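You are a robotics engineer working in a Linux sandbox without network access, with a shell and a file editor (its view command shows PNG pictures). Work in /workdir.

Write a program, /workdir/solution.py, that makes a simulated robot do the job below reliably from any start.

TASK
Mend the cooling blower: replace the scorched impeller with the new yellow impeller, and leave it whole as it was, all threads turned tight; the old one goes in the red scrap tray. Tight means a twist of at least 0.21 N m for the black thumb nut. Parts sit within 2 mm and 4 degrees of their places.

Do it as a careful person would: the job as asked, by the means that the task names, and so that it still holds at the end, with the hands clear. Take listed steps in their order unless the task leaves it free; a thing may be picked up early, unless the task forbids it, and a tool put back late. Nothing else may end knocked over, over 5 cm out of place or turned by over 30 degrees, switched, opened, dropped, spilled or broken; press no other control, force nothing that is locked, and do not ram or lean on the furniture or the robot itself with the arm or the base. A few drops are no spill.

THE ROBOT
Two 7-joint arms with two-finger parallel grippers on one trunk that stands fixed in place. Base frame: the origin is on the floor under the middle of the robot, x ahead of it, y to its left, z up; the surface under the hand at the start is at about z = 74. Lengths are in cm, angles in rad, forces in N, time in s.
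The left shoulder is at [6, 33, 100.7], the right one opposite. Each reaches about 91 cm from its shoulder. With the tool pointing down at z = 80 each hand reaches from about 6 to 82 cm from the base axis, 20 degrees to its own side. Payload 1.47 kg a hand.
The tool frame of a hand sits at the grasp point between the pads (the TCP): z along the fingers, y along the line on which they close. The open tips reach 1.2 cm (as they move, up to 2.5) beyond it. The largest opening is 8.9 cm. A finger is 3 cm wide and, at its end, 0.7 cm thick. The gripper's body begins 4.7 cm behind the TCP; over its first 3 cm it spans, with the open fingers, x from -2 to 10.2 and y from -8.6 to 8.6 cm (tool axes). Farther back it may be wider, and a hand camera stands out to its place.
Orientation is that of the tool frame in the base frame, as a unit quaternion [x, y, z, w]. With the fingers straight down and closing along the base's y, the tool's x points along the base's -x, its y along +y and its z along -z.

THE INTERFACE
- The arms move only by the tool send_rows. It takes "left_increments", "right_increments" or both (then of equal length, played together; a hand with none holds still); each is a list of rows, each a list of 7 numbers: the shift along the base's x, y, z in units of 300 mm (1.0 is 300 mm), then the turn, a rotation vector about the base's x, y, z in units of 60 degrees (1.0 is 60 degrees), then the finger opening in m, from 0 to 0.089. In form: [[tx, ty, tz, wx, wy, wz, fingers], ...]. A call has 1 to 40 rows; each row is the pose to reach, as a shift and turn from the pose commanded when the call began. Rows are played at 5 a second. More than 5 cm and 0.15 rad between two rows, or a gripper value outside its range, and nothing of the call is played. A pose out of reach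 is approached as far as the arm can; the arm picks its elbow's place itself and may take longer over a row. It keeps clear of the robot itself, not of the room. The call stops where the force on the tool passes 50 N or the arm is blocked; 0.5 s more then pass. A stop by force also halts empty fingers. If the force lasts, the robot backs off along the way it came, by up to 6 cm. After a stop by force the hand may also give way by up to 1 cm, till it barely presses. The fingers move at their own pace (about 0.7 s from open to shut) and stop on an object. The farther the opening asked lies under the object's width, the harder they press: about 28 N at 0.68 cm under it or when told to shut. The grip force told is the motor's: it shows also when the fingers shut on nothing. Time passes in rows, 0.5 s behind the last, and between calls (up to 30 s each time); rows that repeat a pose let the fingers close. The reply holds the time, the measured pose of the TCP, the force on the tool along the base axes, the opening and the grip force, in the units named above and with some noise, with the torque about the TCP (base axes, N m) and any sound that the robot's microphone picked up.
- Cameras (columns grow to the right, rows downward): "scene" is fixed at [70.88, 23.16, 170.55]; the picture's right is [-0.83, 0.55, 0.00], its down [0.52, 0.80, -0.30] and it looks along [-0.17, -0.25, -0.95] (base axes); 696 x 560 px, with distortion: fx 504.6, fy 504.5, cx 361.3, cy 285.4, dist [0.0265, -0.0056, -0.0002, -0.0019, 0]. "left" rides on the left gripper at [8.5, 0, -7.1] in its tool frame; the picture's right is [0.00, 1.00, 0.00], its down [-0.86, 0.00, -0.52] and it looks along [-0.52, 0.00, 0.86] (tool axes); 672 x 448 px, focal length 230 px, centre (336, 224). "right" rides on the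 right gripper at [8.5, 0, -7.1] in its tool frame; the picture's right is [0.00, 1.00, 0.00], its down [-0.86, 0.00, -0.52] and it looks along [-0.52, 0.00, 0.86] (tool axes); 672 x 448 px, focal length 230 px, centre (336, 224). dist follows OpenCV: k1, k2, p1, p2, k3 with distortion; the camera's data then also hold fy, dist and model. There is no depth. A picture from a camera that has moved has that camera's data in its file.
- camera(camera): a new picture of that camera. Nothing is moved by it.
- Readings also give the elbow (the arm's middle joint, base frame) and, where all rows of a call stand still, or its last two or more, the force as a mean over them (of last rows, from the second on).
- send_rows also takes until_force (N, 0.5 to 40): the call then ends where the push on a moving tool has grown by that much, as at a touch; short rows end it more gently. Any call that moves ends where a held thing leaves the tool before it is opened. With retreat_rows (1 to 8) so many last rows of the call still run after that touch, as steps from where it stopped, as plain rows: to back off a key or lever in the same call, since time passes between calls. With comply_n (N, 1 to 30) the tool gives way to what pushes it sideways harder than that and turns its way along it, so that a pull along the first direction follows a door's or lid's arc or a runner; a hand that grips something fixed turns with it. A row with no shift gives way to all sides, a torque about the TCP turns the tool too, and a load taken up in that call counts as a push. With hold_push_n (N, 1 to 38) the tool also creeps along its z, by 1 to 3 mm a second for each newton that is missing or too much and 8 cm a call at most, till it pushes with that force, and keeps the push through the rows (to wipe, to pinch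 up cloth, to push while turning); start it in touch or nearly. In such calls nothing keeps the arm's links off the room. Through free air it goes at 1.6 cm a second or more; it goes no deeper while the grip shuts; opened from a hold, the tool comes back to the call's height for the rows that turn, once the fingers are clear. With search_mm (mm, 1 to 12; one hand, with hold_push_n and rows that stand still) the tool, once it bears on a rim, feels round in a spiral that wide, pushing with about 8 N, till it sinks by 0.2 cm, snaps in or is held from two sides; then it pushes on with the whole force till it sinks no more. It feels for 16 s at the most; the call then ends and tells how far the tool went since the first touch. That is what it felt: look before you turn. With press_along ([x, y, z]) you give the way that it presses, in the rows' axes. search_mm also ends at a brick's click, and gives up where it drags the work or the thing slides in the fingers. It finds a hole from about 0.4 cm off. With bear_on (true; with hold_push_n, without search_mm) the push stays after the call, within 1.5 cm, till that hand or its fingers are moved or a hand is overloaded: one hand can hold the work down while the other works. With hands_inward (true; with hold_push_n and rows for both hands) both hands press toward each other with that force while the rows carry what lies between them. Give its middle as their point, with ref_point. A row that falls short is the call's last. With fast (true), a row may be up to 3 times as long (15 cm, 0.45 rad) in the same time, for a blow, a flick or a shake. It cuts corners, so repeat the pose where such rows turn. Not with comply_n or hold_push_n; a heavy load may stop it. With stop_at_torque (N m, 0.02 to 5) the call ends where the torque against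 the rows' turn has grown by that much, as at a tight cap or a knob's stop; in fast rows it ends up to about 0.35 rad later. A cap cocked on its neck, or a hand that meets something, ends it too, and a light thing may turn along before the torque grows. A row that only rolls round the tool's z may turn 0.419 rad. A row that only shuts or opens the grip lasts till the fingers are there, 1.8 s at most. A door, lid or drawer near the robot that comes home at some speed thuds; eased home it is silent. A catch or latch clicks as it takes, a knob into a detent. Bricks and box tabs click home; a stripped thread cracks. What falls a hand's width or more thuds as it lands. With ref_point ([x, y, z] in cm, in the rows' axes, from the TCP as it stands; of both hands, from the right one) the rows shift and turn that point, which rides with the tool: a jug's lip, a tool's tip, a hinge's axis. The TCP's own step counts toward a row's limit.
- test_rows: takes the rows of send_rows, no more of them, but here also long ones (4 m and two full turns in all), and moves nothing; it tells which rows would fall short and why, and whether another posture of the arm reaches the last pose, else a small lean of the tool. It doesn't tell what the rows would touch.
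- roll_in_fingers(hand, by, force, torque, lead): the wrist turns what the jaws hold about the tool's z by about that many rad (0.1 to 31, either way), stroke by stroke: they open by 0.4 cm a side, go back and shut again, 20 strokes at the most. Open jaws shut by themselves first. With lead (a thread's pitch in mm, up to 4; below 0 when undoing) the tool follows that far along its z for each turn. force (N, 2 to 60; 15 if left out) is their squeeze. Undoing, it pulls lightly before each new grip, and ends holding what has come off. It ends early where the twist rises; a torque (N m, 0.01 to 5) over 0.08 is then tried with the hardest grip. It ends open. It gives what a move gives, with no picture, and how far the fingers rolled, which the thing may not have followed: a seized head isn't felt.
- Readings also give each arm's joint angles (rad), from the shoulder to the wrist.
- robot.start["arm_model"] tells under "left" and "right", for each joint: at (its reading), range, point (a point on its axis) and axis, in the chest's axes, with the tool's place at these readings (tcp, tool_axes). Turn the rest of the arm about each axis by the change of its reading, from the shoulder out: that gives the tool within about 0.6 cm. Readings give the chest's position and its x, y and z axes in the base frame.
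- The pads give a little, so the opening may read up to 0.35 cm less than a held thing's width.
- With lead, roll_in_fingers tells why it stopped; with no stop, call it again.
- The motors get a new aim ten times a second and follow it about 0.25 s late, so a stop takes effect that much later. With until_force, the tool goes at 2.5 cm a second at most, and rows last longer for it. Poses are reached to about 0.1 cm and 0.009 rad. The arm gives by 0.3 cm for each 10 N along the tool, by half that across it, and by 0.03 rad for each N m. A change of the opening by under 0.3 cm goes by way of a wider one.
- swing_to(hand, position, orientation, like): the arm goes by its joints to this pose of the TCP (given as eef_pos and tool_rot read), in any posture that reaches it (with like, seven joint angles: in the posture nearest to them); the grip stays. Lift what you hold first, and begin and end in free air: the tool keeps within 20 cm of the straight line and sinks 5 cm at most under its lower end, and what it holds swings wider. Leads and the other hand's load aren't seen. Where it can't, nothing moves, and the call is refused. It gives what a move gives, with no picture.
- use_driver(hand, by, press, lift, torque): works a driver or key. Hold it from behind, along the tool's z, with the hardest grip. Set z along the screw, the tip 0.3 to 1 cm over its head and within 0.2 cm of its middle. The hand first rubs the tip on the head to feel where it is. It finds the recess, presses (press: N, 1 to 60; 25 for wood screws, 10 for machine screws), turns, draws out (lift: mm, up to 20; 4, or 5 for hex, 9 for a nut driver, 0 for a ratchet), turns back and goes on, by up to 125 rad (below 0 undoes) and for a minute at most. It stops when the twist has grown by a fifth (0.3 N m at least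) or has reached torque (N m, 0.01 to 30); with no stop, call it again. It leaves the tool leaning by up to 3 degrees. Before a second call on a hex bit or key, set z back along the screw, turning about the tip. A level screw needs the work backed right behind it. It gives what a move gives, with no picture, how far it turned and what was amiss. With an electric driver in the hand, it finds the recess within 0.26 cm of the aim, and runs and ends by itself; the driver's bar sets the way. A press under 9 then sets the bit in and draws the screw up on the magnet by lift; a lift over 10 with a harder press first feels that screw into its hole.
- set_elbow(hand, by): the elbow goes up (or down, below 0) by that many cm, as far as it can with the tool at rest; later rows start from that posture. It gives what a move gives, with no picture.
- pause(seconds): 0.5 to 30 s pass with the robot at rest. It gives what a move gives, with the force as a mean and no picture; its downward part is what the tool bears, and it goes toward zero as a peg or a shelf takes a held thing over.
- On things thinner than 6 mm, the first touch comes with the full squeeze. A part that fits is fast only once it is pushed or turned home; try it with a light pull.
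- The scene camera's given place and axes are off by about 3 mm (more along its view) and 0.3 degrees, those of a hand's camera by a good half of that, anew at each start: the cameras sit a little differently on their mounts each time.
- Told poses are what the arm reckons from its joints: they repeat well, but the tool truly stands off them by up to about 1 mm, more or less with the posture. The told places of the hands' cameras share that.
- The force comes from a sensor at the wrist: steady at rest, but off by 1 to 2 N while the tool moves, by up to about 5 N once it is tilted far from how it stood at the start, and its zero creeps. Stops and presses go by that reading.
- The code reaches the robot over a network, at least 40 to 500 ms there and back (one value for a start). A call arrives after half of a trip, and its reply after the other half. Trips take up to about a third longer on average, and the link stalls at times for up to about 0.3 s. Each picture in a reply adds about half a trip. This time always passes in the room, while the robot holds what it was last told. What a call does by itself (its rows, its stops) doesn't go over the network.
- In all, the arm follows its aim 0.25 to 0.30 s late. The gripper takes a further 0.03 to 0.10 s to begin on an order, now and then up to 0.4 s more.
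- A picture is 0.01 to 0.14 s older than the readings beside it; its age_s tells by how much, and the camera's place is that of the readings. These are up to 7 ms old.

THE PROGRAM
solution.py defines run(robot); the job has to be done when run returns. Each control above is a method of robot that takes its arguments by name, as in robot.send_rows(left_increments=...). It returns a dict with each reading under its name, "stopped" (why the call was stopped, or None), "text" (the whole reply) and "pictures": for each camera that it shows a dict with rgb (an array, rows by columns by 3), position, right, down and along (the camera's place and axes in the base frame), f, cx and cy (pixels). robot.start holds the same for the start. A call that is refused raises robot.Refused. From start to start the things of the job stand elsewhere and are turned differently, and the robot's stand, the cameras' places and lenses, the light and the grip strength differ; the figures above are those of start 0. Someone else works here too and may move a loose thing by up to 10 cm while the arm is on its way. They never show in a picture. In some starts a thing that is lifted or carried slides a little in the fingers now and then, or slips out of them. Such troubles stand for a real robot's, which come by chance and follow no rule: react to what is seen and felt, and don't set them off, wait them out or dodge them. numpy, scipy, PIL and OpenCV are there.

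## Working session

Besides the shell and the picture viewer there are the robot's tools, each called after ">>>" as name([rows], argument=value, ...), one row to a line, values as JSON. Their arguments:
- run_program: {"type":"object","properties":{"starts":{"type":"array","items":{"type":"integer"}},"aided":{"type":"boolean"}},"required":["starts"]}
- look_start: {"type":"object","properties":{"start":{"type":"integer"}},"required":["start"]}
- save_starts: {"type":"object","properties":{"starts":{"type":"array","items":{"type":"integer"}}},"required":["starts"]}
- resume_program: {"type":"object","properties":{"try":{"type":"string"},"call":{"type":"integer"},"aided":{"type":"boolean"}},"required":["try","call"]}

Start 0 reads:
time_s: 0.0
left_eef_pos: [43.56, 15.6, 105.42]
left_tool_rot: [0.0, 1.0, 0.0, 0.0]
left_contact_force: [0.0, 0.0, 0.0]
left_torque: [0.0, 0.0, 0.0]
left_grip_width: 8.89
left_gripper_force: 0.0
left_joint angles: [0.702, -0.229, -0.237, 2.025, -0.056, 1.34, -2.66]
left_elbow: [5.5, 35.01, 130.4]
right_eef_pos: [35.24, -16.98, 110.01]
right_tool_rot: [0.0, 1.0, 0.0, 0.0]
right_contact_force: [0.0, 0.0, 0.0]
right_torque: [0.0, 0.0, 0.0]
right_grip_width: 8.89
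right_gripper_force: 0.0
right_joint angles: [0.489, -0.482, 0.01, 2.115, 0.003, 1.51, -2.646]
right_elbow: [-1.91, -37.1, 129.12]
chest position: [-0.01, 0.01, 100.7]
chest axes: [[1.0, -0.0002, 0.0], [0.0002, 1.0, 0.0], [0.0, 0.0, 1.0]]
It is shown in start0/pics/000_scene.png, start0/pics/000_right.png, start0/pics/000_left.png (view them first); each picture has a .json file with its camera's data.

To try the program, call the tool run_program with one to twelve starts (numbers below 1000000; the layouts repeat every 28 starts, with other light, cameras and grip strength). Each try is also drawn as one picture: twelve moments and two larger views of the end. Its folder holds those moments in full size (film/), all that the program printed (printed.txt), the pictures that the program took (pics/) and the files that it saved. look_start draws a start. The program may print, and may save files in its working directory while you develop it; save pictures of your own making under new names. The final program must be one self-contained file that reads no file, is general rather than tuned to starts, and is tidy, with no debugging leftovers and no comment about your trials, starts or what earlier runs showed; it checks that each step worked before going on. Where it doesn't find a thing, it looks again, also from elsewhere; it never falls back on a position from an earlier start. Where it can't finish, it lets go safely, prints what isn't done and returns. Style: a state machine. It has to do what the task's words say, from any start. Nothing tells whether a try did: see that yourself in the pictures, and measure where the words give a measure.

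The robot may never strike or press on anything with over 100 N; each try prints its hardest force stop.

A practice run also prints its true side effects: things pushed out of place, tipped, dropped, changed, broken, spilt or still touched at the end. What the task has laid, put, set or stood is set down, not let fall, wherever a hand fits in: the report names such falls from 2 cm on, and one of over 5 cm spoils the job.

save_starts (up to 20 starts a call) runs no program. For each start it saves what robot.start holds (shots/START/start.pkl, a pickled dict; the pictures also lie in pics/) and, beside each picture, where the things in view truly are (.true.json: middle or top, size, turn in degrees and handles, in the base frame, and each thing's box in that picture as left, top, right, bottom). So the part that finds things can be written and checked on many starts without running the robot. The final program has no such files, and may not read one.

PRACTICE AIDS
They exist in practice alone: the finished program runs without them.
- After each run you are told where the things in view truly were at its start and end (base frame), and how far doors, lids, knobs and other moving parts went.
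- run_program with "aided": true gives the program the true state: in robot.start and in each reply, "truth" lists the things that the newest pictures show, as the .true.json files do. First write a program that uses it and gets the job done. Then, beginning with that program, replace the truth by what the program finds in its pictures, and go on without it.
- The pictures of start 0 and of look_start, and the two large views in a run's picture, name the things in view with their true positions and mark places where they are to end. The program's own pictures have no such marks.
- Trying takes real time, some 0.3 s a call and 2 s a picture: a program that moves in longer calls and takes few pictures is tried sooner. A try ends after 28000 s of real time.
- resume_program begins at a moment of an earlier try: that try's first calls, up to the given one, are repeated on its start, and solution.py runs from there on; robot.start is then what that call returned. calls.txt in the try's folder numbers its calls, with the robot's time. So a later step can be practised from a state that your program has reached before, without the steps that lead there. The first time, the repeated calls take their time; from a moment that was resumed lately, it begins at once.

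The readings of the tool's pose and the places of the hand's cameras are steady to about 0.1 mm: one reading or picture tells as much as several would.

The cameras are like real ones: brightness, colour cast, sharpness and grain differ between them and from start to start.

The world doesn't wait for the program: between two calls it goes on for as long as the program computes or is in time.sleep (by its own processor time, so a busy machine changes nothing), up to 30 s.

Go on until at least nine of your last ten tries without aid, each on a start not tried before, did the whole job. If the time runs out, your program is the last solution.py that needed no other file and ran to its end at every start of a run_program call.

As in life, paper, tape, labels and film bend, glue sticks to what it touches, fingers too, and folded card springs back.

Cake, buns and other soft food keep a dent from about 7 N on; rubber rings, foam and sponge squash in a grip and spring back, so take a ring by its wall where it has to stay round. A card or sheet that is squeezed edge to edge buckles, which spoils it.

```bash
cd /workdir; ls -laR . | head -50; cat start0/pics/*.json; nproc; free -g; python3 -V
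```

```text
.:
total 16
drwxr-xr-x  4 agent agent 4096 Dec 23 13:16 .
drwxr-xr-x 22 root  root  4096 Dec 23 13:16 ..
drwxr-xr-x  2 agent agent 4096 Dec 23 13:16 pics
drwxr-xr-x  3 agent agent 4096 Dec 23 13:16 start0

./pics:
total 8
drwxr-xr-x 2 agent agent 4096 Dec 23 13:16 .
drwxr-xr-x 4 agent agent 4096 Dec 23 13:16 ..

./start0:
total 12
drwxr-xr-x 3 agent agent 4096 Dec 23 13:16 .
drwxr-xr-x 4 agent agent 4096 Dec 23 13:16 ..
drwxr-xr-x 2 agent agent 4096 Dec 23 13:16 pics

./start0/pics:
total 1292
drwxr-xr-x 2 agent agent   4096 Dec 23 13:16 .
drwxr-xr-x 3 agent agent   4096 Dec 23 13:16 ..
-rw-r--r-- 1 agent agent    192 Jan  1  1970 000_left.json
-rw-r--r-- 1 agent agent 367566 Jan  1  1970 000_left.png
-rw-r--r-- 1 agent agent    195 Jan  1  1970 000_right.json
-rw-r--r-- 1 agent agent 425827 Jan  1  1970 000_right.png
-rw-r--r-- 1 agent agent    276 Jan  1  1970 000_scene.json
-rw-r--r-- 1 agent agent 506138 Jan  1  1970 000_scene.png
{"position": [35.0, 15.58, 112.51], "right": [0.0017, 1.0, 0.0014], "down": [0.8559, -0.0022, 0.5172], "along": [0.5172, 0.0004, -0.8559], "f": 230.0, "cx": 336.0, "cy": 224.0, "age_s": 0.023}{"position": [26.73, -17.03, 117.16], "right": [0.0006, 1.0, 0.0001], "down": [0.8561, -0.0006, 0.5168], "along": [0.5168, -0.0002, -0.8561], "f": 230.0, "cx": 336.0, "cy": 224.0, "age_s": 0.041}{"position": [70.88, 23.16, 170.55], "right": [-0.8346, 0.5508, 0.0], "down": [0.5248, 0.7952, -0.3036], "along": [-0.1672, -0.2534, -0.9528], "f": 504.6, "cx": 361.3, "cy": 285.4, "fy": 504.5, "dist": [0.0265, -0.0056, -0.0002, -0.0019, 0], "model": "radial", "age_s": 0.047}2
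               total        used        free      shared  buff/cache   available
Mem:               3           0           3           0           0           3
Swap:              0           0           0
Python 3.13.15
```

View /workdir/start0/pics/000_scene.png

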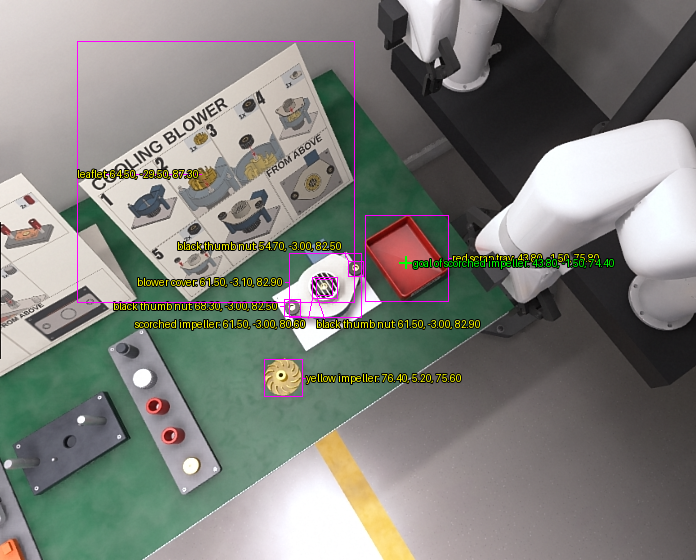

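View /workdir/start0/pics/000_right.png

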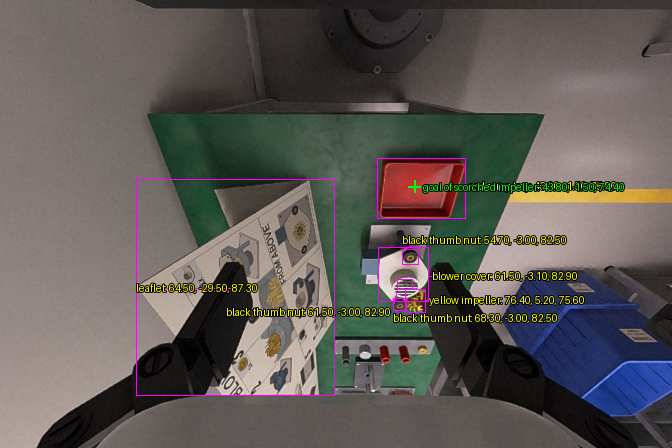

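View /workdir/start0/pics/000_left.png

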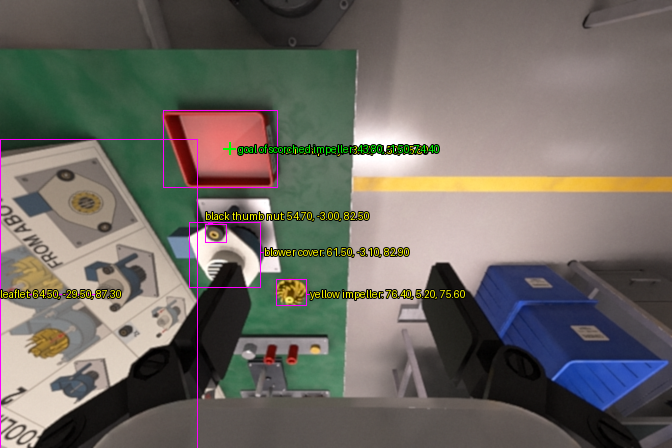

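>>> save_starts(starts=[0,1,2,3,4,5,6,7,8,9,10,11,12,13])

```text
shots/0: start.pkl, pics/000_scene.true.json, pics/000_right.true.json, pics/000_left.true.json
shots/1: start.pkl, pics/000_scene.true.json, pics/000_right.true.json, pics/000_left.true.json
shots/2: start.pkl, pics/000_scene.true.json, pics/000_right.true.json, pics/000_left.true.json
shots/3: start.pkl, pics/000_scene.true.json, pics/000_right.true.json, pics/000_left.true.json
shots/4: start.pkl, pics/000_scene.true.json, pics/000_right.true.json, pics/000_left.true.json
shots/5: start.pkl, pics/000_scene.true.json, pics/000_right.true.json, pics/000_left.true.json
shots/6: start.pkl, pics/000_scene.true.json, pics/000_right.true.json, pics/000_left.true.json
shots/7: start.pkl, pics/000_scene.true.json, pics/000_right.true.json, pics/000_left.true.json
shots/8: start.pkl, pics/000_scene.true.json, pics/000_right.true.json, pics/000_left.true.json
shots/9: start.pkl, pics/000_scene.true.json, pics/000_right.true.json, pics/000_left.true.json
shots/10: start.pkl, pics/000_scene.true.json, pics/000_right.true.json, pics/000_left.true.json
shots/11: start.pkl, pics/000_scene.true.json, pics/000_right.true.json, pics/000_left.true.json
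shots/12: start.pkl, pics/000_scene.true.json, pics/000_right.true.json, pics/000_left.true.json
shots/13: start.pkl, pics/000_scene.true.json, pics/000_right.true.json, pics/000_left.true.json
```

>>> save_starts(starts=[14,15,16,17,18,19,20,21,22,23,24,25,26,27])

```text
shots/14: start.pkl, pics/000_scene.true.json, pics/000_right.true.json, pics/000_left.true.json
shots/15: start.pkl, pics/000_scene.true.json, pics/000_right.true.json, pics/000_left.true.json
shots/16: start.pkl, pics/000_scene.true.json, pics/000_right.true.json, pics/000_left.true.json
shots/17: start.pkl, pics/000_scene.true.json, pics/000_right.true.json, pics/000_left.true.json
shots/18: start.pkl, pics/000_scene.true.json, pics/000_right.true.json, pics/000_left.true.json
shots/19: start.pkl, pics/000_scene.true.json, pics/000_right.true.json, pics/000_left.true.json
shots/20: start.pkl, pics/000_scene.true.json, pics/000_right.true.json, pics/000_left.true.json
shots/21: start.pkl, pics/000_scene.true.json, pics/000_right.true.json, pics/000_left.true.json
shots/22: start.pkl, pics/000_scene.true.json, pics/000_right.true.json, pics/000_left.true.json
shots/23: start.pkl, pics/000_scene.true.json, pics/000_right.true.json, pics/000_left.true.json
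shots/24: start.pkl, pics/000_scene.true.json, pics/000_right.true.json, pics/000_left.true.json
shots/25: start.pkl, pics/000_scene.true.json, pics/000_right.true.json, pics/000_left.true.json
shots/26: start.pkl, pics/000_scene.true.json, pics/000_right.true.json, pics/000_left.true.json
shots/27: start.pkl, pics/000_scene.true.json, pics/000_right.true.json, pics/000_left.true.json
```

```bash
cd /workdir; ls -R shots/0; cat shots/0/pics/000_scene.true.json; echo; python3 -c "
import pickle,numpy as np
s=pickle.load(open('shots/0/start.pkl','rb'))
for k,v in s.items():
    if k=='pictures':
        for c,p in v.items(): print(c,{a:(b.shape if a=='rgb' else b) for a,b in p.items()})
    else: print(k,repr(v))
"; pip list 2>/dev/null
```

```text
shots/0:
pics
start.pkl

shots/0/pics:
000_left.json
000_left.png
000_left.true.json
000_right.json
000_right.png
000_right.true.json
000_scene.json
000_scene.png
000_scene.true.json
{"time_s": 0.0, "things": [{"name": "yellow impeller", "centre": [76.4, 5.2, 75.6], "size": [6.8, 6.8, 3.2], "yaw": 87.0, "tilt": 0, "foot_top_z": [74.0, 77.2], "box": [264, 359, 302, 396]}, {"name": "blower cover", "centre": [61.5, -3.1, 82.9], "size": [16.0, 10.5, 3.0], "yaw": 180.0, "tilt": 0, "foot_top_z": [81.4, 84.4], "box": [289, 253, 361, 317]}, {"name": "black thumb nut", "centre": [61.5, -3.0, 82.9], "size": [2.8, 2.8, 1.5], "yaw": 180.0, "tilt": 0, "foot_top_z": [82.2, 83.7], "box": [316, 279, 332, 295]}, {"name": "black thumb nut", "centre": [68.3, -3.0, 82.5], "size": [2.8, 2.8, 1.5], "yaw": 180.0, "tilt": 0, "foot_top_z": [81.8, 83.3], "box": [284, 299, 300, 316]}, {"name": "black thumb nut", "centre": [54.7, -3.0, 82.5], "size": [2.8, 2.8, 1.5], "yaw": 180.0, "tilt": 0, "foot_top_z": [81.8, 83.3], "box": [348, 261, 363, 276]}, {"name":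 "scorched impeller", "centre": [61.5, -3.0, 80.6], "size": [6.8, 6.8, 3.2], "yaw": 180.0, "tilt": 0, "foot_top_z": [79.0, 82.2], "box": [312, 277, 337, 298]}, {"name": "scrap tray", "top": [43.8, -1.5, 74.4], "size": [10.4, 13.4], "yaw": 180.0}, {"name": "red scrap tray", "centre": [43.8, -1.5, 75.8], "size": [11.0, 14.0, 3.6], "yaw": 180.0, "tilt": 0, "foot_top_z": [74.0, 77.6], "box": [365, 215, 448, 301]}, {"name": "leaflet", "centre": [64.5, -29.5, 87.3], "size": [42.0, 19.3, 26.5], "yaw": -173.0, "tilt": 0, "foot_top_z": [74.0, 100.5], "box": [77, 41, 354, 302]}]}
stopped None
text 'time_s: 0.0\nleft_eef_pos: [43.56, 15.6, 105.42]\nleft_tool_rot: [0.0, 1.0, 0.0, 0.0]\nleft_contact_force: [0.0, 0.0, 0.0]\nleft_torque: [0.0, 0.0, 0.0]\nleft_grip_width: 8.89\nleft_gripper_force: 0.0\nleft_joint angles: [0.702, -0.229, -0.237, 2.025, -0.056, 1.34, -2.66]\nleft_elbow: [5.5, 35.01, 130.4]\nright_eef_pos: [35.24, -16.98, 110.01]\nright_tool_rot: [0.0, 1.0, 0.0, 0.0]\nright_contact_force: [0.0, 0.0, 0.0]\nright_torque: [0.0, 0.0, 0.0]\nright_grip_width: 8.89\nright_gripper_force: 0.0\nright_joint angles: [0.489, -0.482, 0.01, 2.115, 0.003, 1.51, -2.646]\nright_elbow: [-1.91, -37.1, 129.12]\nchest position: [-0.01, 0.01, 100.7]\nchest axes: [[1.0, -0.0002, 0.0], [0.0002, 1.0, 0.0], [0.0, 0.0, 1.0]]'
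time_s 0.0
left_eef_pos [43.56, 15.6, 105.42]
left_tool_rot [0.0, 1.0, 0.0, 0.0]
left_contact_force [0.0, 0.0, 0.0]
left_torque [0.0, 0.0, 0.0]
left_grip_width 8.89
left_gripper_force 0.0
left_joint angles [0.702, -0.229, -0.237, 2.025, -0.056, 1.34, -2.66]
left_elbow [5.5, 35.01, 130.4]
right_eef_pos [35.24, -16.98, 110.01]
right_tool_rot [0.0, 1.0, 0.0, 0.0]
right_contact_force [0.0, 0.0, 0.0]
right_torque [0.0, 0.0, 0.0]
right_grip_width 8.89
right_gripper_force 0.0
right_joint angles [0.489, -0.482, 0.01, 2.115, 0.003, 1.51, -2.646]
right_elbow [-1.91, -37.1, 129.12]
chest position [-0.01, 0.01, 100.7]
chest axes [[1.0, -0.0002, 0.0], [0.0002, 1.0, 0.0], [0.0, 0.0, 1.0]]
scene {'position': array([ 70.88,  23.16, 170.55]), 'right': array([-0.8346,  0.5508,  0.    ]), 'down': array([ 0.5248,  0.7952, -0.3036]), 'along': array([-0.1672, -0.2534, -0.9528]), 'f': 504.6, 'cx': 361.3, 'cy': 285.4, 'fy': 504.5, 'dist': array([ 0.0265, -0.0056, -0.0002, -0.0019,  0.    ]), 'model': 'radial', 'age_s': 0.047, 'rgb': (560, 696, 3)}
right {'position': array([ 26.73, -17.03, 117.16]), 'right': array([6.e-04, 1.e+00, 1.e-04]), 'down': array([ 8.561e-01, -6.000e-04,  5.168e-01]), 'along': array([ 5.168e-01, -2.000e-04, -8.561e-01]), 'f': 230.0, 'cx': 336.0, 'cy': 224.0, 'age_s': 0.041, 'rgb': (448, 672, 3)}
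left {'position': array([ 35.  ,  15.58, 112.51]), 'right': array([0.0017, 1.    , 0.0014]), 'down': array([ 0.8559, -0.0022,  0.5172]), 'along': array([ 5.172e-01,  4.000e-04, -8.559e-01]), 'f': 230.0, 'cx': 336.0, 'cy': 224.0, 'age_s': 0.023, 'rgb': (448, 672, 3)}
arm_model {'left': {'at': [0.7011, -0.22864, -0.23771, 2.02388, -0.05515, 1.34076, -2.65988], 'range': [[-3.05433, 3.05433], [-2.02458, 2.05949], [-3.05433, 3.05433], [-0.05236, 3.15905], [-3.05433, 3.05433], [-1.65806, 3.10669], [-3.05433, 3.05433]], 'point': [[6.0, 33.0, 0.0], [6.0, 33.0, 0.0], [0.93, 37.28, 28.54], [5.52, 35.02, 29.69], [36.83, 19.13, 29.4], [36.83, 19.13, 29.4], [43.57, 15.61, 19.7]], 'axis': [[0.0, 0.0, -1.0], [0.645, 0.7642, 0.0], [0.1732, -0.1462, -0.974], [0.4516, 0.8906, -0.0534], [-0.8627, 0.4511, 0.2284], [0.4634, 0.8861, 0.0003], [0.0002, -0.0005, 1.0]], 'slides': [False, False, False, False, False, False, False], 'tcp': [43.56, 15.62, 4.72], 'tool_axes': [[-1.0, 0.0002, 0.0002], [0.0002, 1.0, 0.0005], [-0.0002, 0.0005, -1.0]]}, 'right': {'at': [0.48782, -0.48101, 0.00995, 2.11447, 0.00419, 1.50901, -2.64557], 'range': [[-3.05433, 3.05433], [-2.02458, 2.05949], [-3.05433, 3.05433], [-0.05236, 3.15905], [-3.05433, 3.05433], [-1.65806, 3.10669], [-3.05433, 3.05433]], 'point': [[6.0, -33.0, 0.0], [6.0, -33.0, 0.0], [-5.97, -39.35, 25.98], [-1.89, -37.13, 28.4], [28.58, -20.59, 33.99], [28.58, -20.59, 33.99], [35.26, -16.97, 24.29]], 'axis': [[0.0, 0.0, 1.0], [-0.4687, 0.8833, 0.0], [-0.4087, -0.2169, 0.8865], [-0.4765, 0.8792, -0.0046], [0.8776, 0.4753, -0.0627], [-0.4762, 0.8793, -0.0003], [-0.0006, -0.0007, -1.0]], 'slides': [False, False, False, False, False, False, False], 'tcp': [35.25, -16.98, 9.31], 'tool_axes': [[-1.0, -0.0004, 0.0006], [-0.0004, 1.0, -0.0007], [-0.0006, -0.0007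, -1.0]]}}
```

```bash
cd /workdir; cat > summ.py <<'E'
import json,pickle,numpy as np
for s in range(28):
    st=pickle.load(open(f'shots/{s}/start.pkl','rb'))
    th={}
    for c in('scene','left','right'):
        for t in json.load(open(f'shots/{s}/pics/000_{c}.true.json'))['things']:
            th[(t['name'],tuple(t.get('centre',t.get('top'))))]=t
    print(s,'L',st['left_eef_pos'],'R',st['right_eef_pos'],'chest',st['chest position'],'cam',st['pictures']['scene']['position'],st['pictures']['scene']['rgb'].shape,st['pictures']['scene']['f'],st['pictures']['left']['f'])
    for (n,c),t in th.items():
        if n=='scrap tray': continue
        print('    ',n,c,t['size'],t['yaw'],t.get('foot_top_z'))
E
python3 summ.py; python3 -c "
import cv2,scipy,numpy;print(cv2.__version__,scipy.__version__,numpy.__version__)"
```

```text
0 L [43.56, 15.6, 105.42] R [35.24, -16.98, 110.01] chest [-0.01, 0.01, 100.7] cam [ 70.88  23.16 170.55] (560, 696, 3) 504.6 230.0
     yellow impeller (76.4, 5.2, 75.6) [6.8, 6.8, 3.2] 87.0 [74.0, 77.2]
     blower cover (61.5, -3.1, 82.9) [16.0, 10.5, 3.0] 180.0 [81.4, 84.4]
     black thumb nut (61.5, -3.0, 82.9) [2.8, 2.8, 1.5] 180.0 [82.2, 83.7]
     black thumb nut (68.3, -3.0, 82.5) [2.8, 2.8, 1.5] 180.0 [81.8, 83.3]
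     black thumb nut (54.7, -3.0, 82.5) [2.8, 2.8, 1.5] 180.0 [81.8, 83.3]
     scorched impeller (61.5, -3.0, 80.6) [6.8, 6.8, 3.2] 180.0 [79.0, 82.2]
     red scrap tray (43.8, -1.5, 75.8) [11.0, 14.0, 3.6] 180.0 [74.0, 77.6]
     leaflet (64.5, -29.5, 87.3) [42.0, 19.3, 26.5] -173.0 [74.0, 100.5]
1 L [43.01, 17.14, 107.25] R [42.12, -19.12, 104.71] chest [0.01, -0.01, 100.71] cam [ 77.72  23.34 168.62] (560, 696, 3) 548.9 230.0
     yellow impeller (75.1, 5.2, 75.6) [6.8, 6.8, 3.2] -158.0 [74.0, 77.2]
     blower cover (61.5, -3.1, 82.9) [16.0, 10.5, 3.0] 180.0 [81.4, 84.4]
     black thumb nut (61.5, -3.0, 82.9) [2.8, 2.8, 1.5] 180.0 [82.2, 83.7]
     black thumb nut (68.3, -3.0, 82.5) [2.8, 2.8, 1.5] 180.0 [81.8, 83.3]
     black thumb nut (54.7, -3.0, 82.5) [2.8, 2.8, 1.5] 180.0 [81.8, 83.3]
     scorched impeller (61.5, -3.0, 80.6) [6.8, 6.8, 3.2] 180.0 [79.0, 82.2]
     leaflet (65.6, -24.9, 87.3) [42.0, 19.3, 26.5] 179.0 [74.0, 100.5]
     red scrap tray (43.8, -1.5, 75.8) [11.0, 14.0, 3.6] 180.0 [74.0, 77.6]
2 L [44.32, 13.52, 105.8] R [39.23, -31.41, 109.57] chest [0.01, -0.01, 100.7] cam [ 55.33   9.31 171.51] (560, 696, 3) 765.9 230.0
     yellow impeller (79.1, -10.9, 75.6) [6.8, 6.8, 3.2] -137.0 [74.0, 77.2]
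     blower cover (66.5, -13.1, 82.9) [16.0, 10.5, 3.0] 180.0 [81.4, 84.4]
     black thumb nut (66.5, -13.0, 82.9) [2.8, 2.8, 1.5] 180.0 [82.2, 83.7]
     black thumb nut (73.3, -13.0, 82.5) [2.8, 2.8, 1.5] 180.0 [81.8, 83.3]
     black thumb nut (59.7, -13.0, 82.5) [2.8, 2.8, 1.5] 180.0 [81.8, 83.3]
     scorched impeller (66.5, -13.0, 80.6) [6.8, 6.8, 3.2] 180.0 [79.0, 82.2]
     leaflet (63.2, -39.6, 87.3) [42.0, 19.3, 26.5] -168.0 [74.0, 100.5]
     red scrap tray (48.8, -11.5, 75.8) [11.0, 14.0, 3.6] 180.0 [74.0, 77.6]
3 L [37.52, 11.39, 110.89] R [43.34, -16.3, 103.01] chest [-0.01, 0.0, 100.7] cam [ 68.85  25.29 165.39] (560, 696, 3) 729.2 230.0
     yellow impeller (74.0, -6.3, 75.6) [6.8, 6.8, 3.2] 34.0 [74.0, 77.2]
     blower cover (61.5, -3.0, 82.9) [16.0, 10.5, 3.0] 180.0 [81.4, 84.4]
     black thumb nut (61.5, -3.0, 82.9) [2.8, 2.8, 1.5] -180.0 [82.2, 83.7]
     black thumb nut (68.3, -3.0, 82.5) [2.8, 2.8, 1.5] -180.0 [81.8, 83.3]
     black thumb nut (54.7, -3.0, 82.5) [2.8, 2.8, 1.5] -180.0 [81.8, 83.3]
     scorched impeller (61.5, -3.0, 80.6) [6.8, 6.8, 3.2] -180.0 [79.0, 82.2]
     red scrap tray (43.8, -1.5, 75.8) [11.0, 14.0, 3.6] 180.0 [74.0, 77.6]
     leaflet (63.2, -33.8, 87.3) [42.0, 19.3, 26.5] -170.0 [74.0, 100.5]
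4 L [36.36, 14.57, 108.76] R [36.67, -13.67, 110.77] chest [-0.01, 0.01, 100.72] cam [ 71.81  22.94 170.23] (560, 696, 3) 579.9 230.0
     yellow impeller (74.8, -1.9, 75.6) [6.8, 6.8, 3.2] 171.0 [74.0, 77.2]
     blower cover (56.5, -3.1, 82.9) [16.0, 10.5, 3.0] 180.0 [81.4, 84.4]
     black thumb nut (56.5, -3.0, 82.9) [2.8, 2.8, 1.5] 180.0 [82.2, 83.7]
     black thumb nut (63.3, -3.0, 82.5) [2.8, 2.8, 1.5] 180.0 [81.8, 83.3]
     black thumb nut (49.7, -3.0, 82.5) [2.8, 2.8, 1.5] 180.0 [81.8, 83.3]
     scorched impeller (56.5, -3.0, 80.6) [6.8, 6.8, 3.2] 180.0 [79.0, 82.2]
     red scrap tray (38.8, -1.5, 75.8) [11.0, 14.0, 3.6] 180.0 [74.0, 77.6]
     leaflet (63.7, -30.5, 87.3) [42.0, 19.3, 26.5] 178.0 [74.0, 100.5]
5 L [38.73, 5.43, 108.52] R [40.02, -23.18, 107.93] chest [-0.01, 0.02, 100.69] cam [ 41.81  21.05 169.07] (560, 696, 3) 682.4 230.0
     yellow impeller (58.4, -1.0, 75.6) [6.8, 6.8, 3.2] -9.0 [74.0, 77.2]
     blower cover (61.5, -13.1, 82.9) [16.0, 10.5, 3.0] 180.0 [81.4, 84.4]
     black thumb nut (61.5, -13.0, 82.9) [2.8, 2.8, 1.5] 180.0 [82.2, 83.7]
     black thumb nut (68.3, -13.0, 82.5) [2.8, 2.8, 1.5] 180.0 [81.8, 83.3]
     black thumb nut (54.7, -13.0, 82.5) [2.8, 2.8, 1.5] 180.0 [81.8, 83.3]
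     scorched impeller (61.5, -13.0, 80.6) [6.8, 6.8, 3.2] 180.0 [79.0, 82.2]
     red scrap tray (43.8, -11.5, 75.8) [11.0, 14.0, 3.6] 180.0 [74.0, 77.6]
     leaflet (60.1, -41.7, 87.3) [42.0, 19.3, 26.5] -176.0 [74.0, 100.5]
6 L [44.21, 13.75, 104.83] R [43.36, -16.15, 107.07] chest [-0.02, -0.01, 100.71] cam [114.89  37.2  138.06] (560, 696, 3) 745.5 230.0
     yellow impeller (77.6, -2.5, 75.6) [6.8, 6.8, 3.2] -164.0 [74.0, 77.2]
     blower cover (61.5, -3.0, 82.9) [16.0, 10.5, 3.0] 180.0 [81.4, 84.4]
     black thumb nut (61.5, -3.0, 82.9) [2.8, 2.8, 1.5] -180.0 [82.2, 83.7]
     black thumb nut (68.3, -3.0, 82.5) [2.8, 2.8, 1.5] -180.0 [81.8, 83.3]
     black thumb nut (54.7, -3.0, 82.5) [2.8, 2.8, 1.5] -180.0 [81.8, 83.3]
     red scrap tray (43.8, -1.5, 75.8) [11.0, 14.0, 3.6] 180.0 [74.0, 77.6]
     leaflet (65.0, -27.8, 87.3) [42.0, 19.3, 26.5] 177.0 [74.0, 100.5]
7 L [37.54, 11.1, 108.55] R [45.47, -34.58, 104.14] chest [0.01, 0.01, 100.67] cam [ 68.96  16.25 169.28] (560, 696, 3) 680.3 230.0
     yellow impeller (75.8, -13.8, 75.6) [6.8, 6.8, 3.2] -84.0 [74.0, 77.2]
     blower cover (56.5, -8.0, 82.9) [16.0, 10.5, 3.0] 180.0 [81.4, 84.4]
     black thumb nut (56.5, -8.0, 82.9) [2.8, 2.8, 1.5] -180.0 [82.2, 83.7]
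     black thumb nut (63.3, -8.0, 82.5) [2.8, 2.8, 1.5] -180.0 [81.8, 83.3]
     black thumb nut (49.7, -8.0, 82.5) [2.8, 2.8, 1.5] -180.0 [81.8, 83.3]
     scorched impeller (56.5, -8.0, 80.6) [6.8, 6.8, 3.2] -180.0 [79.0, 82.2]
     leaflet (50.7, -36.8, 87.3) [42.0, 19.3, 26.5] -171.0 [74.0, 100.5]
     red scrap tray (38.8, -6.5, 75.8) [11.0, 14.0, 3.6] 180.0 [74.0, 77.6]
8 L [37.1, 12.56, 112.34] R [46.5, -26.26, 102.91] chest [-0.02, -0.01, 100.7] cam [128.4   34.04 175.96] (560, 696, 3) 765.9 230.0
     yellow impeller (78.5, -13.5, 75.6) [6.8, 6.8, 3.2] -176.0 [74.0, 77.2]
     blower cover (61.5, -8.0, 82.9) [16.0, 10.5, 3.0] 180.0 [81.4, 84.4]
     black thumb nut (61.5, -8.0, 82.9) [2.8, 2.8, 1.5] -180.0 [82.2, 83.7]
     black thumb nut (68.3, -8.0, 82.5) [2.8, 2.8, 1.5] -180.0 [81.8, 83.3]
     black thumb nut (54.7, -8.0, 82.5) [2.8, 2.8, 1.5] -180.0 [81.8, 83.3]
     leaflet (55.4, -30.9, 87.3) [42.0, 19.3, 26.5] 177.0 [74.0, 100.5]
     red scrap tray (46.5, -11.4, 75.8) [11.0, 14.0, 3.6] 1.0 [74.0, 77.6]
9 L [35.3, 16.79, 111.98] R [35.26, -17.05, 110.74] chest [0.0, -0.01, 100.73] cam [ 80.42  20.74 169.  ] (560, 696, 3) 559.0 230.0
     yellow impeller (77.5, -3.5, 75.6) [6.8, 6.8, 3.2] -12.0 [74.0, 77.2]
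     blower cover (61.5, -3.1, 82.9) [16.0, 10.5, 3.0] 180.0 [81.4, 84.4]
     black thumb nut (61.5, -3.0, 82.9) [2.8, 2.8, 1.5] 180.0 [82.2, 83.7]
     black thumb nut (68.3, -3.0, 82.5) [2.8, 2.8, 1.5] 180.0 [81.8, 83.3]
     black thumb nut (54.7, -3.0, 82.5) [2.8, 2.8, 1.5] 180.0 [81.8, 83.3]
     scorched impeller (61.5, -3.0, 80.6) [6.8, 6.8, 3.2] 180.0 [79.0, 82.2]
     red scrap tray (43.8, -1.5, 75.8) [11.0, 14.0, 3.6] 180.0 [74.0, 77.6]
     leaflet (65.1, -26.1, 87.3) [42.0, 19.3, 26.5] -179.0 [74.0, 100.5]
10 L [42.53, 18.33, 106.74] R [34.27, -18.94, 110.56] chest [-0.01, -0.01, 100.7] cam [ 49.5   23.53 176.66] (560, 696, 3) 738.0 230.0
     yellow impeller (82.2, 7.2, 75.6) [6.8, 6.8, 3.2] 15.0 [74.0, 77.2]
     blower cover (61.5, -3.1, 82.9) [16.0, 10.5, 3.0] 180.0 [81.4, 84.4]
     black thumb nut (61.5, -3.0, 82.9) [2.8, 2.8, 1.5] 180.0 [82.2, 83.7]
     black thumb nut (68.3, -3.0, 82.5) [2.8, 2.8, 1.5] 180.0 [81.8, 83.3]
     black thumb nut (54.7, -3.0, 82.5) [2.8, 2.8, 1.5] 180.0 [81.8, 83.3]
     scorched impeller (61.5, -3.0, 80.6) [6.8, 6.8, 3.2] 180.0 [79.0, 82.2]
     leaflet (57.8, -25.4, 87.3) [42.0, 19.3, 26.5] -173.0 [74.0, 100.5]
     red scrap tray (43.8, -1.5, 75.8) [11.0, 14.0, 3.6] 180.0 [74.0, 77.6]
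11 L [38.98, 3.81, 107.29] R [39.9, -31.29, 103.95] chest [-0.01, -0.01, 100.71] cam [ 70.95  11.69 175.14] (560, 696, 3) 691.6 230.0
     yellow impeller (51.8, -0.6, 75.6) [6.8, 6.8, 3.2] 107.0 [74.0, 77.2]
     blower cover (56.5, -13.0, 82.9) [16.0, 10.5, 3.0] 180.0 [81.4, 84.4]
     black thumb nut (56.5, -13.0, 82.9) [2.8, 2.8, 1.5] -180.0 [82.2, 83.7]
     black thumb nut (63.3, -13.0, 82.5) [2.8, 2.8, 1.5] -180.0 [81.8, 83.3]
     black thumb nut (49.7, -13.0, 82.5) [2.8, 2.8, 1.5] -180.0 [81.8, 83.3]
     scorched impeller (56.5, -13.0, 80.6) [6.8, 6.8, 3.2] -180.0 [79.0, 82.2]
     leaflet (58.4, -46.5, 87.3) [42.0, 19.3, 26.5] 180.0 [74.0, 100.5]
     red scrap tray (38.8, -11.5, 75.8) [11.0, 14.0, 3.6] 180.0 [74.0, 77.6]
12 L [37.38, 11.58, 112.45] R [39.78, -23.72, 103.97] chest [-0.0, -0.0, 100.71] cam [ 65.49  25.05 169.87] (560, 696, 3) 628.1 230.0
     yellow impeller (77.3, -4.7, 75.6) [6.8, 6.8, 3.2] -100.0 [74.0, 77.2]
     blower cover (61.5, -3.0, 82.9) [16.0, 10.5, 3.0] 180.0 [81.4, 84.4]
     black thumb nut (61.5, -3.0, 82.9) [2.8, 2.8, 1.5] -180.0 [82.2, 83.7]
     black thumb nut (68.3, -3.0, 82.5) [2.8, 2.8, 1.5] -180.0 [81.8, 83.3]
     black thumb nut (54.7, -3.0, 82.5) [2.8, 2.8, 1.5] -180.0 [81.8, 83.3]
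     scorched impeller (61.5, -3.0, 80.6) [6.8, 6.8, 3.2] -180.0 [79.0, 82.2]
     leaflet (63.6, -35.4, 87.3) [42.0, 19.3, 26.5] -176.0 [74.0, 100.5]
     red scrap tray (46.5, 2.7, 75.8) [11.0, 14.0, 3.6] 4.0 [74.0, 77.6]
13 L [36.55, 14.01, 110.97] R [41.79, -19.86, 106.6] chest [-0.02, -0.01, 100.7] cam [ 51.23  26.8  168.93] (560, 696, 3) 718.4 230.0
     yellow impeller (62.2, 4.0, 75.6) [6.8, 6.8, 3.2] 57.0 [74.0, 77.2]
     blower cover (66.5, -8.1, 82.9) [16.0, 10.5, 3.0] 180.0 [81.4, 84.4]
     black thumb nut (66.5, -8.0, 82.9) [2.8, 2.8, 1.5] 180.0 [82.2, 83.7]
     black thumb nut (73.3, -8.0, 82.5) [2.8, 2.8, 1.5] 180.0 [81.8, 83.3]
     black thumb nut (59.7, -8.0, 82.5) [2.8, 2.8, 1.5] 180.0 [81.8, 83.3]
     scorched impeller (66.5, -8.0, 80.6) [6.8, 6.8, 3.2] 180.0 [79.0, 82.2]
     leaflet (63.3, -25.7, 87.3) [42.0, 19.3, 26.5] 180.0 [74.0, 100.5]
     red scrap tray (50.1, -7.1, 75.8) [11.0, 14.0, 3.6] -180.0 [74.0, 77.6]
14 L [38.4, 7.75, 111.27] R [39.36, -24.37, 109.24] chest [0.0, 0.0, 100.69] cam [ 52.12   9.73 173.8 ] (560, 696, 3) 596.6 230.0
     yellow impeller (79.8, -2.4, 75.6) [6.8, 6.8, 3.2] -168.0 [74.0, 77.2]
     blower cover (56.5, -8.1, 82.9) [16.0, 10.5, 3.0] 180.0 [81.4, 84.4]
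     black thumb nut (56.5, -8.0, 82.9) [2.8, 2.8, 1.5] 180.0 [82.2, 83.7]
     black thumb nut (63.3, -8.0, 82.5) [2.8, 2.8, 1.5] 180.0 [81.8, 83.3]
     black thumb nut (49.7, -8.0, 82.5) [2.8, 2.8, 1.5] 180.0 [81.8, 83.3]
     scorched impeller (56.5, -8.0, 80.6) [6.8, 6.8, 3.2] 180.0 [79.0, 82.2]
     leaflet (54.6, -39.5, 87.3) [42.0, 19.3, 26.5] -180.0 [74.0, 100.5]
     red scrap tray (38.8, -6.5, 75.8) [11.0, 14.0, 3.6] 180.0 [74.0, 77.6]
15 L [37.14, 12.35, 109.13] R [38.12, -26.21, 111.31] chest [-0.01, 0.0, 100.69] cam [ 35.13  16.7  172.27] (560, 696, 3) 677.3 230.0
     yellow impeller (73.2, 3.9, 75.6) [6.8, 6.8, 3.2] 32.0 [74.0, 77.2]
     blower cover (61.5, -8.1, 82.9) [16.0, 10.5, 3.0] 180.0 [81.4, 84.4]
     black thumb nut (61.5, -8.0, 82.9) [2.8, 2.8, 1.5] 180.0 [82.2, 83.7]
     black thumb nut (68.3, -8.0, 82.5) [2.8, 2.8, 1.5] 180.0 [81.8, 83.3]
     black thumb nut (54.7, -8.0, 82.5) [2.8, 2.8, 1.5] 180.0 [81.8, 83.3]
     scorched impeller (61.5, -8.0, 80.6) [6.8, 6.8, 3.2] 180.0 [79.0, 82.2]
     leaflet (55.2, -35.5, 87.3) [42.0, 19.3, 26.5] 180.0 [74.0, 100.5]
     red scrap tray (46.9, -12.1, 75.8) [11.0, 14.0, 3.6] -174.0 [74.0, 77.6]
16 L [44.81, 11.59, 103.68] R [39.79, -23.64, 110.52] chest [0.01, -0.01, 100.7] cam [ 75.13  14.2  167.91] (560, 696, 3) 507.5 230.0
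     yellow impeller (76.6, -7.6, 75.6) [6.8, 6.8, 3.2] 138.0 [74.0, 77.2]
     blower cover (61.5, -8.1, 82.9) [16.0, 10.5, 3.0] 180.0 [81.4, 84.4]
     black thumb nut (61.5, -8.0, 82.9) [2.8, 2.8, 1.5] 180.0 [82.2, 83.7]
     black thumb nut (68.3, -8.0, 82.5) [2.8, 2.8, 1.5] 180.0 [81.8, 83.3]
     black thumb nut (54.7, -8.0, 82.5) [2.8, 2.8, 1.5] 180.0 [81.8, 83.3]
     scorched impeller (61.5, -8.0, 80.6) [6.8, 6.8, 3.2] 180.0 [79.0, 82.2]
     red scrap tray (43.8, -6.5, 75.8) [11.0, 14.0, 3.6] 180.0 [74.0, 77.6]
     leaflet (60.4, -33.7, 87.3) [42.0, 19.3, 26.5] 170.0 [74.0, 100.5]
17 L [43.0, 17.09, 106.06] R [35.26, -16.99, 112.6] chest [-0.01, 0.0, 100.71] cam [ 77.09  38.05 200.42] (560, 696, 3) 765.9 230.0
     yellow impeller (70.1, 3.4, 75.6) [6.8, 6.8, 3.2] 19.0 [74.0, 77.2]
     blower cover (56.5, -3.1, 82.9) [16.0, 10.5, 3.0] 180.0 [81.4, 84.4]
     black thumb nut (56.5, -3.0, 82.9) [2.8, 2.8, 1.5] 180.0 [82.2, 83.7]
     black thumb nut (63.3, -3.0, 82.5) [2.8, 2.8, 1.5] 180.0 [81.8, 83.3]
     black thumb nut (49.7, -3.0, 82.5) [2.8, 2.8, 1.5] 180.0 [81.8, 83.3]
     scorched impeller (56.5, -3.0, 80.6) [6.8, 6.8, 3.2] 180.0 [79.0, 82.2]
     red scrap tray (38.8, -1.5, 75.8) [11.0, 14.0, 3.6] 180.0 [74.0, 77.6]
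     leaflet (55.6, -31.1, 87.3) [42.0, 19.3, 26.5] 177.0 [74.0, 100.5]
18 L [42.95, 17.27, 105.37] R [39.44, -24.19, 104.09] chest [-0.01, 0.01, 100.71] cam [ 69.7   24.97 166.62] (560, 696, 3) 585.3 230.0
     yellow impeller (77.0, -0.7, 75.6) [6.8, 6.8, 3.2] -5.0 [74.0, 77.2]
     blower cover (61.5, -8.1, 82.9) [16.0, 10.5, 3.0] 180.0 [81.4, 84.4]
     black thumb nut (61.5, -8.0, 82.9) [2.8, 2.8, 1.5] 180.0 [82.2, 83.7]
     black thumb nut (68.3, -8.0, 82.5) [2.8, 2.8, 1.5] 180.0 [81.8, 83.3]
     black thumb nut (54.7, -8.0, 82.5) [2.8, 2.8, 1.5] 180.0 [81.8, 83.3]
     scorched impeller (61.5, -8.0, 80.6) [6.8, 6.8, 3.2] 180.0 [79.0, 82.2]
     leaflet (63.6, -35.0, 87.3) [42.0, 19.3, 26.5] -167.0 [74.0, 100.5]
     red scrap tray (43.8, -6.5, 75.8) [11.0, 14.0, 3.6] 180.0 [74.0, 77.6]
19 L [43.45, 16.07, 102.67] R [42.77, -17.74, 107.87] chest [-0.0, -0.01, 100.7] cam [123.56  31.42 181.46] (560, 696, 3) 765.9 230.0
     yellow impeller (74.2, 2.9, 75.6) [6.8, 6.8, 3.2] 18.0 [74.0, 77.2]
     blower cover (61.5, -3.1, 82.9) [16.0, 10.5, 3.0] 180.0 [81.4, 84.4]
     black thumb nut (61.5, -3.0, 82.9) [2.8, 2.8, 1.5] 180.0 [82.2, 83.7]
     black thumb nut (68.3, -3.0, 82.5) [2.8, 2.8, 1.5] 180.0 [81.8, 83.3]
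     black thumb nut (54.7, -3.0, 82.5) [2.8, 2.8, 1.5] 180.0 [81.8, 83.3]
     scorched impeller (61.5, -3.0, 80.6) [6.8, 6.8, 3.2] 180.0 [79.0, 82.2]
     leaflet (56.1, -28.7, 87.3) [42.0, 19.3, 26.5] 177.0 [74.0, 100.5]
     red scrap tray (43.8, -1.5, 75.8) [11.0, 14.0, 3.6] 180.0 [74.0, 77.6]
20 L [37.74, 10.47, 108.49] R [41.16, -21.06, 105.2] chest [-0.0, -0.0, 100.7] cam [ 81.6   14.36 168.13] (560, 696, 3) 609.5 230.0
     yellow impeller (70.2, 1.9, 75.6) [6.8, 6.8, 3.2] 60.0 [74.0, 77.2]
     blower cover (61.5, -8.1, 82.9) [16.0, 10.5, 3.0] 180.0 [81.4, 84.4]
     black thumb nut (61.5, -8.0, 82.9) [2.8, 2.8, 1.5] 180.0 [82.2, 83.7]
     black thumb nut (68.3, -8.0, 82.5) [2.8, 2.8, 1.5] 180.0 [81.8, 83.3]
     black thumb nut (54.7, -8.0, 82.5) [2.8, 2.8, 1.5] 180.0 [81.8, 83.3]
     scorched impeller (61.5, -8.0, 80.6) [6.8, 6.8, 3.2] 180.0 [79.0, 82.2]
     leaflet (55.1, -36.3, 87.3) [42.0, 19.3, 26.5] 176.0 [74.0, 100.5]
     red scrap tray (43.8, -6.5, 75.8) [11.0, 14.0, 3.6] 180.0 [74.0, 77.6]
21 L [38.49, 7.18, 109.33] R [39.89, -23.5, 108.98] chest [0.01, 0.01, 100.68] cam [ 54.86   8.38 171.93] (560, 696, 3) 642.6 230.0
     yellow impeller (73.9, -0.6, 75.6) [6.8, 6.8, 3.2] -145.0 [74.0, 77.2]
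     blower cover (66.5, -13.1, 82.9) [16.0, 10.5, 3.0] 180.0 [81.4, 84.4]
     black thumb nut (66.5, -13.0, 82.9) [2.8, 2.8, 1.5] 180.0 [82.2, 83.7]
     black thumb nut (73.3, -13.0, 82.5) [2.8, 2.8, 1.5] 180.0 [81.8, 83.3]
     black thumb nut (59.7, -13.0, 82.5) [2.8, 2.8, 1.5] 180.0 [81.8, 83.3]
     scorched impeller (66.5, -13.0, 80.6) [6.8, 6.8, 3.2] 180.0 [79.0, 82.2]
     red scrap tray (48.8, -11.5, 75.8) [11.0, 14.0, 3.6] 180.0 [74.0, 77.6]
     leaflet (71.6, -41.4, 87.3) [42.0, 19.3, 26.5] -162.0 [74.0, 100.5]
22 L [35.85, 15.72, 111.35] R [36.18, -15.01, 110.41] chest [0.0, -0.02, 100.69] cam [ 49.13  23.82 169.7 ] (560, 696, 3) 646.7 230.0
     yellow impeller (83.4, -8.2, 75.6) [6.8, 6.8, 3.2] 20.0 [74.0, 77.2]
     blower cover (61.5, -3.1, 82.9) [16.0, 10.5, 3.0] 180.0 [81.4, 84.4]
     black thumb nut (61.5, -3.0, 82.9) [2.8, 2.8, 1.5] 180.0 [82.2, 83.7]
     black thumb nut (68.3, -3.0, 82.5) [2.8, 2.8, 1.5] 180.0 [81.8, 83.3]
     black thumb nut (54.7, -3.0, 82.5) [2.8, 2.8, 1.5] 180.0 [81.8, 83.3]
     scorched impeller (61.5, -3.0, 80.6) [6.8, 6.8, 3.2] 180.0 [79.0, 82.2]
     red scrap tray (43.8, -1.5, 75.8) [11.0, 14.0, 3.6] 180.0 [74.0, 77.6]
     leaflet (56.4, -34.7, 87.3) [42.0, 19.3, 26.5] -179.0 [74.0, 100.5]
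23 L [36.94, 12.96, 107.64] R [39.39, -24.13, 105.33] chest [0.01, -0.01, 100.7] cam [ 92.95  24.07 151.22] (560, 696, 3) 765.9 230.0
     yellow impeller (68.8, -9.9, 75.6) [6.8, 6.8, 3.2] -3.0 [74.0, 77.2]
     blower cover (56.5, -8.1, 82.9) [16.0, 10.5, 3.0] 180.0 [81.4, 84.4]
     black thumb nut (56.5, -8.0, 82.9) [2.8, 2.8, 1.5] 180.0 [82.2, 83.7]
     black thumb nut (63.3, -8.0, 82.5) [2.8, 2.8, 1.5] 180.0 [81.8, 83.3]
     black thumb nut (49.7, -8.0, 82.5) [2.8, 2.8, 1.5] 180.0 [81.8, 83.3]
     scorched impeller (56.5, -8.0, 80.6) [6.8, 6.8, 3.2] 180.0 [79.0, 82.2]
     leaflet (54.5, -30.8, 87.3) [42.0, 19.3, 26.5] 177.0 [74.0, 100.5]
     red scrap tray (38.8, -6.5, 75.8) [11.0, 14.0, 3.6] 180.0 [74.0, 77.6]
24 L [38.04, 9.29, 106.74] R [42.96, -35.95, 106.43] chest [0.01, 0.02, 100.7] cam [ 37.56  10.73 169.36] (560, 696, 3) 724.1 230.0
     yellow impeller (78.1, -2.5, 75.6) [6.8, 6.8, 3.2] 77.0 [74.0, 77.2]
     blower cover (56.5, -13.1, 82.9) [16.0, 10.5, 3.0] 180.0 [81.4, 84.4]
     black thumb nut (56.5, -13.0, 82.9) [2.8, 2.8, 1.5] 180.0 [82.2, 83.7]
     black thumb nut (63.3, -13.0, 82.5) [2.8, 2.8, 1.5] 180.0 [81.8, 83.3]
     black thumb nut (49.7, -13.0, 82.5) [2.8, 2.8, 1.5] 180.0 [81.8, 83.3]
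     scorched impeller (56.5, -13.0, 80.6) [6.8, 6.8, 3.2] 180.0 [79.0, 82.2]
     leaflet (60.1, -33.6, 87.3) [42.0, 19.3, 26.5] -171.0 [74.0, 100.5]
     red scrap tray (38.8, -11.5, 75.8) [11.0, 14.0, 3.6] 180.0 [74.0, 77.6]
25 L [38.2, 8.62, 107.21] R [40.32, -22.69, 103.69] chest [0.01, 0.02, 100.69] cam [ 38.37  11.98 167.68] (560, 696, 3) 664.4 230.0
     yellow impeller (83.9, -0.3, 75.6) [6.8, 6.8, 3.2] -1.0 [74.0, 77.2]
     blower cover (61.5, -8.0, 82.9) [16.0, 10.5, 3.0] 180.0 [81.4, 84.4]
     black thumb nut (61.5, -8.0, 82.9) [2.8, 2.8, 1.5] -180.0 [82.2, 83.7]
     black thumb nut (68.3, -8.0, 82.5) [2.8, 2.8, 1.5] -180.0 [81.8, 83.3]
     black thumb nut (54.7, -8.0, 82.5) [2.8, 2.8, 1.5] -180.0 [81.8, 83.3]
     scorched impeller (61.5, -8.0, 80.6) [6.8, 6.8, 3.2] -180.0 [79.0, 82.2]
     leaflet (63.5, -33.1, 87.3) [42.0, 19.3, 26.5] -175.0 [74.0, 100.5]
     red scrap tray (43.8, -6.5, 75.8) [11.0, 14.0, 3.6] 180.0 [74.0, 77.6]
26 L [38.5, 7.27, 106.94] R [33.54, -20.19, 112.27] chest [-0.01, 0.02, 100.7] cam [ 44.79  12.74 167.87] (560, 696, 3) 765.9 230.0
     yellow impeller (80.2, -16.9, 75.6) [6.8, 6.8, 3.2] -32.0 [74.0, 77.2]
     blower cover (61.5, -13.1, 82.9) [16.0, 10.5, 3.0] 180.0 [81.4, 84.4]
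     black thumb nut (61.5, -13.0, 82.9) [2.8, 2.8, 1.5] 180.0 [82.2, 83.7]
     black thumb nut (68.3, -13.0, 82.5) [2.8, 2.8, 1.5] 180.0 [81.8, 83.3]
     black thumb nut (54.7, -13.0, 82.5) [2.8, 2.8, 1.5] 180.0 [81.8, 83.3]
     scorched impeller (61.5, -13.0, 80.6) [6.8, 6.8, 3.2] 180.0 [79.0, 82.2]
     red scrap tray (43.8, -11.5, 75.8) [11.0, 14.0, 3.6] 180.0 [74.0, 77.6]
     leaflet (58.5, -38.4, 87.3) [42.0, 19.3, 26.5] -169.0 [74.0, 100.5]
27 L [42.87, 17.61, 106.15] R [42.86, -17.48, 102.1] chest [0.0, 0.01, 100.69] cam [ 59.64  21.59 175.08] (560, 696, 3) 628.4 230.0
     yellow impeller (63.1, 9.1, 75.6) [6.8, 6.8, 3.2] -124.0 [74.0, 77.2]
     blower cover (66.5, -3.1, 82.9) [16.0, 10.5, 3.0] 180.0 [81.4, 84.4]
     black thumb nut (66.5, -3.0, 82.9) [2.8, 2.8, 1.5] 180.0 [82.2, 83.7]
     black thumb nut (73.3, -3.0, 82.5) [2.8, 2.8, 1.5] 180.0 [81.8, 83.3]
     black thumb nut (59.7, -3.0, 82.5) [2.8, 2.8, 1.5] 180.0 [81.8, 83.3]
     scorched impeller (66.5, -3.0, 80.6) [6.8, 6.8, 3.2] 180.0 [79.0, 82.2]
     red scrap tray (48.8, -1.5, 75.8) [11.0, 14.0, 3.6] 180.0 [74.0, 77.6]
     leaflet (65.5, -30.0, 87.3) [42.0, 19.3, 26.5] 174.0 [74.0, 100.5]
4.12.0 1.16.1 2.3.5
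```

```bash
cd /workdir; python3 -c "
import cv2,numpy as np
for k in range(5):
    ims=[cv2.resize(cv2.imread(f'shots/{min(s,27)}/pics/000_scene.png'),(660,531)) for s in range(6*k,6*k+6)]
    cv2.imwrite(f'/tmp/m{k}.png',np.vstack([np.hstack(ims[:3]),np.hstack(ims[3:])]))
im=cv2.imread('shots/0/pics/000_scene.png')
cv2.imwrite('/tmp/a.png',cv2.resize(im[30:410,60:460],None,fx=3.5,fy=3.5,interpolation=cv2.INTER_CUBIC))
"
```

```text
(no output)
```

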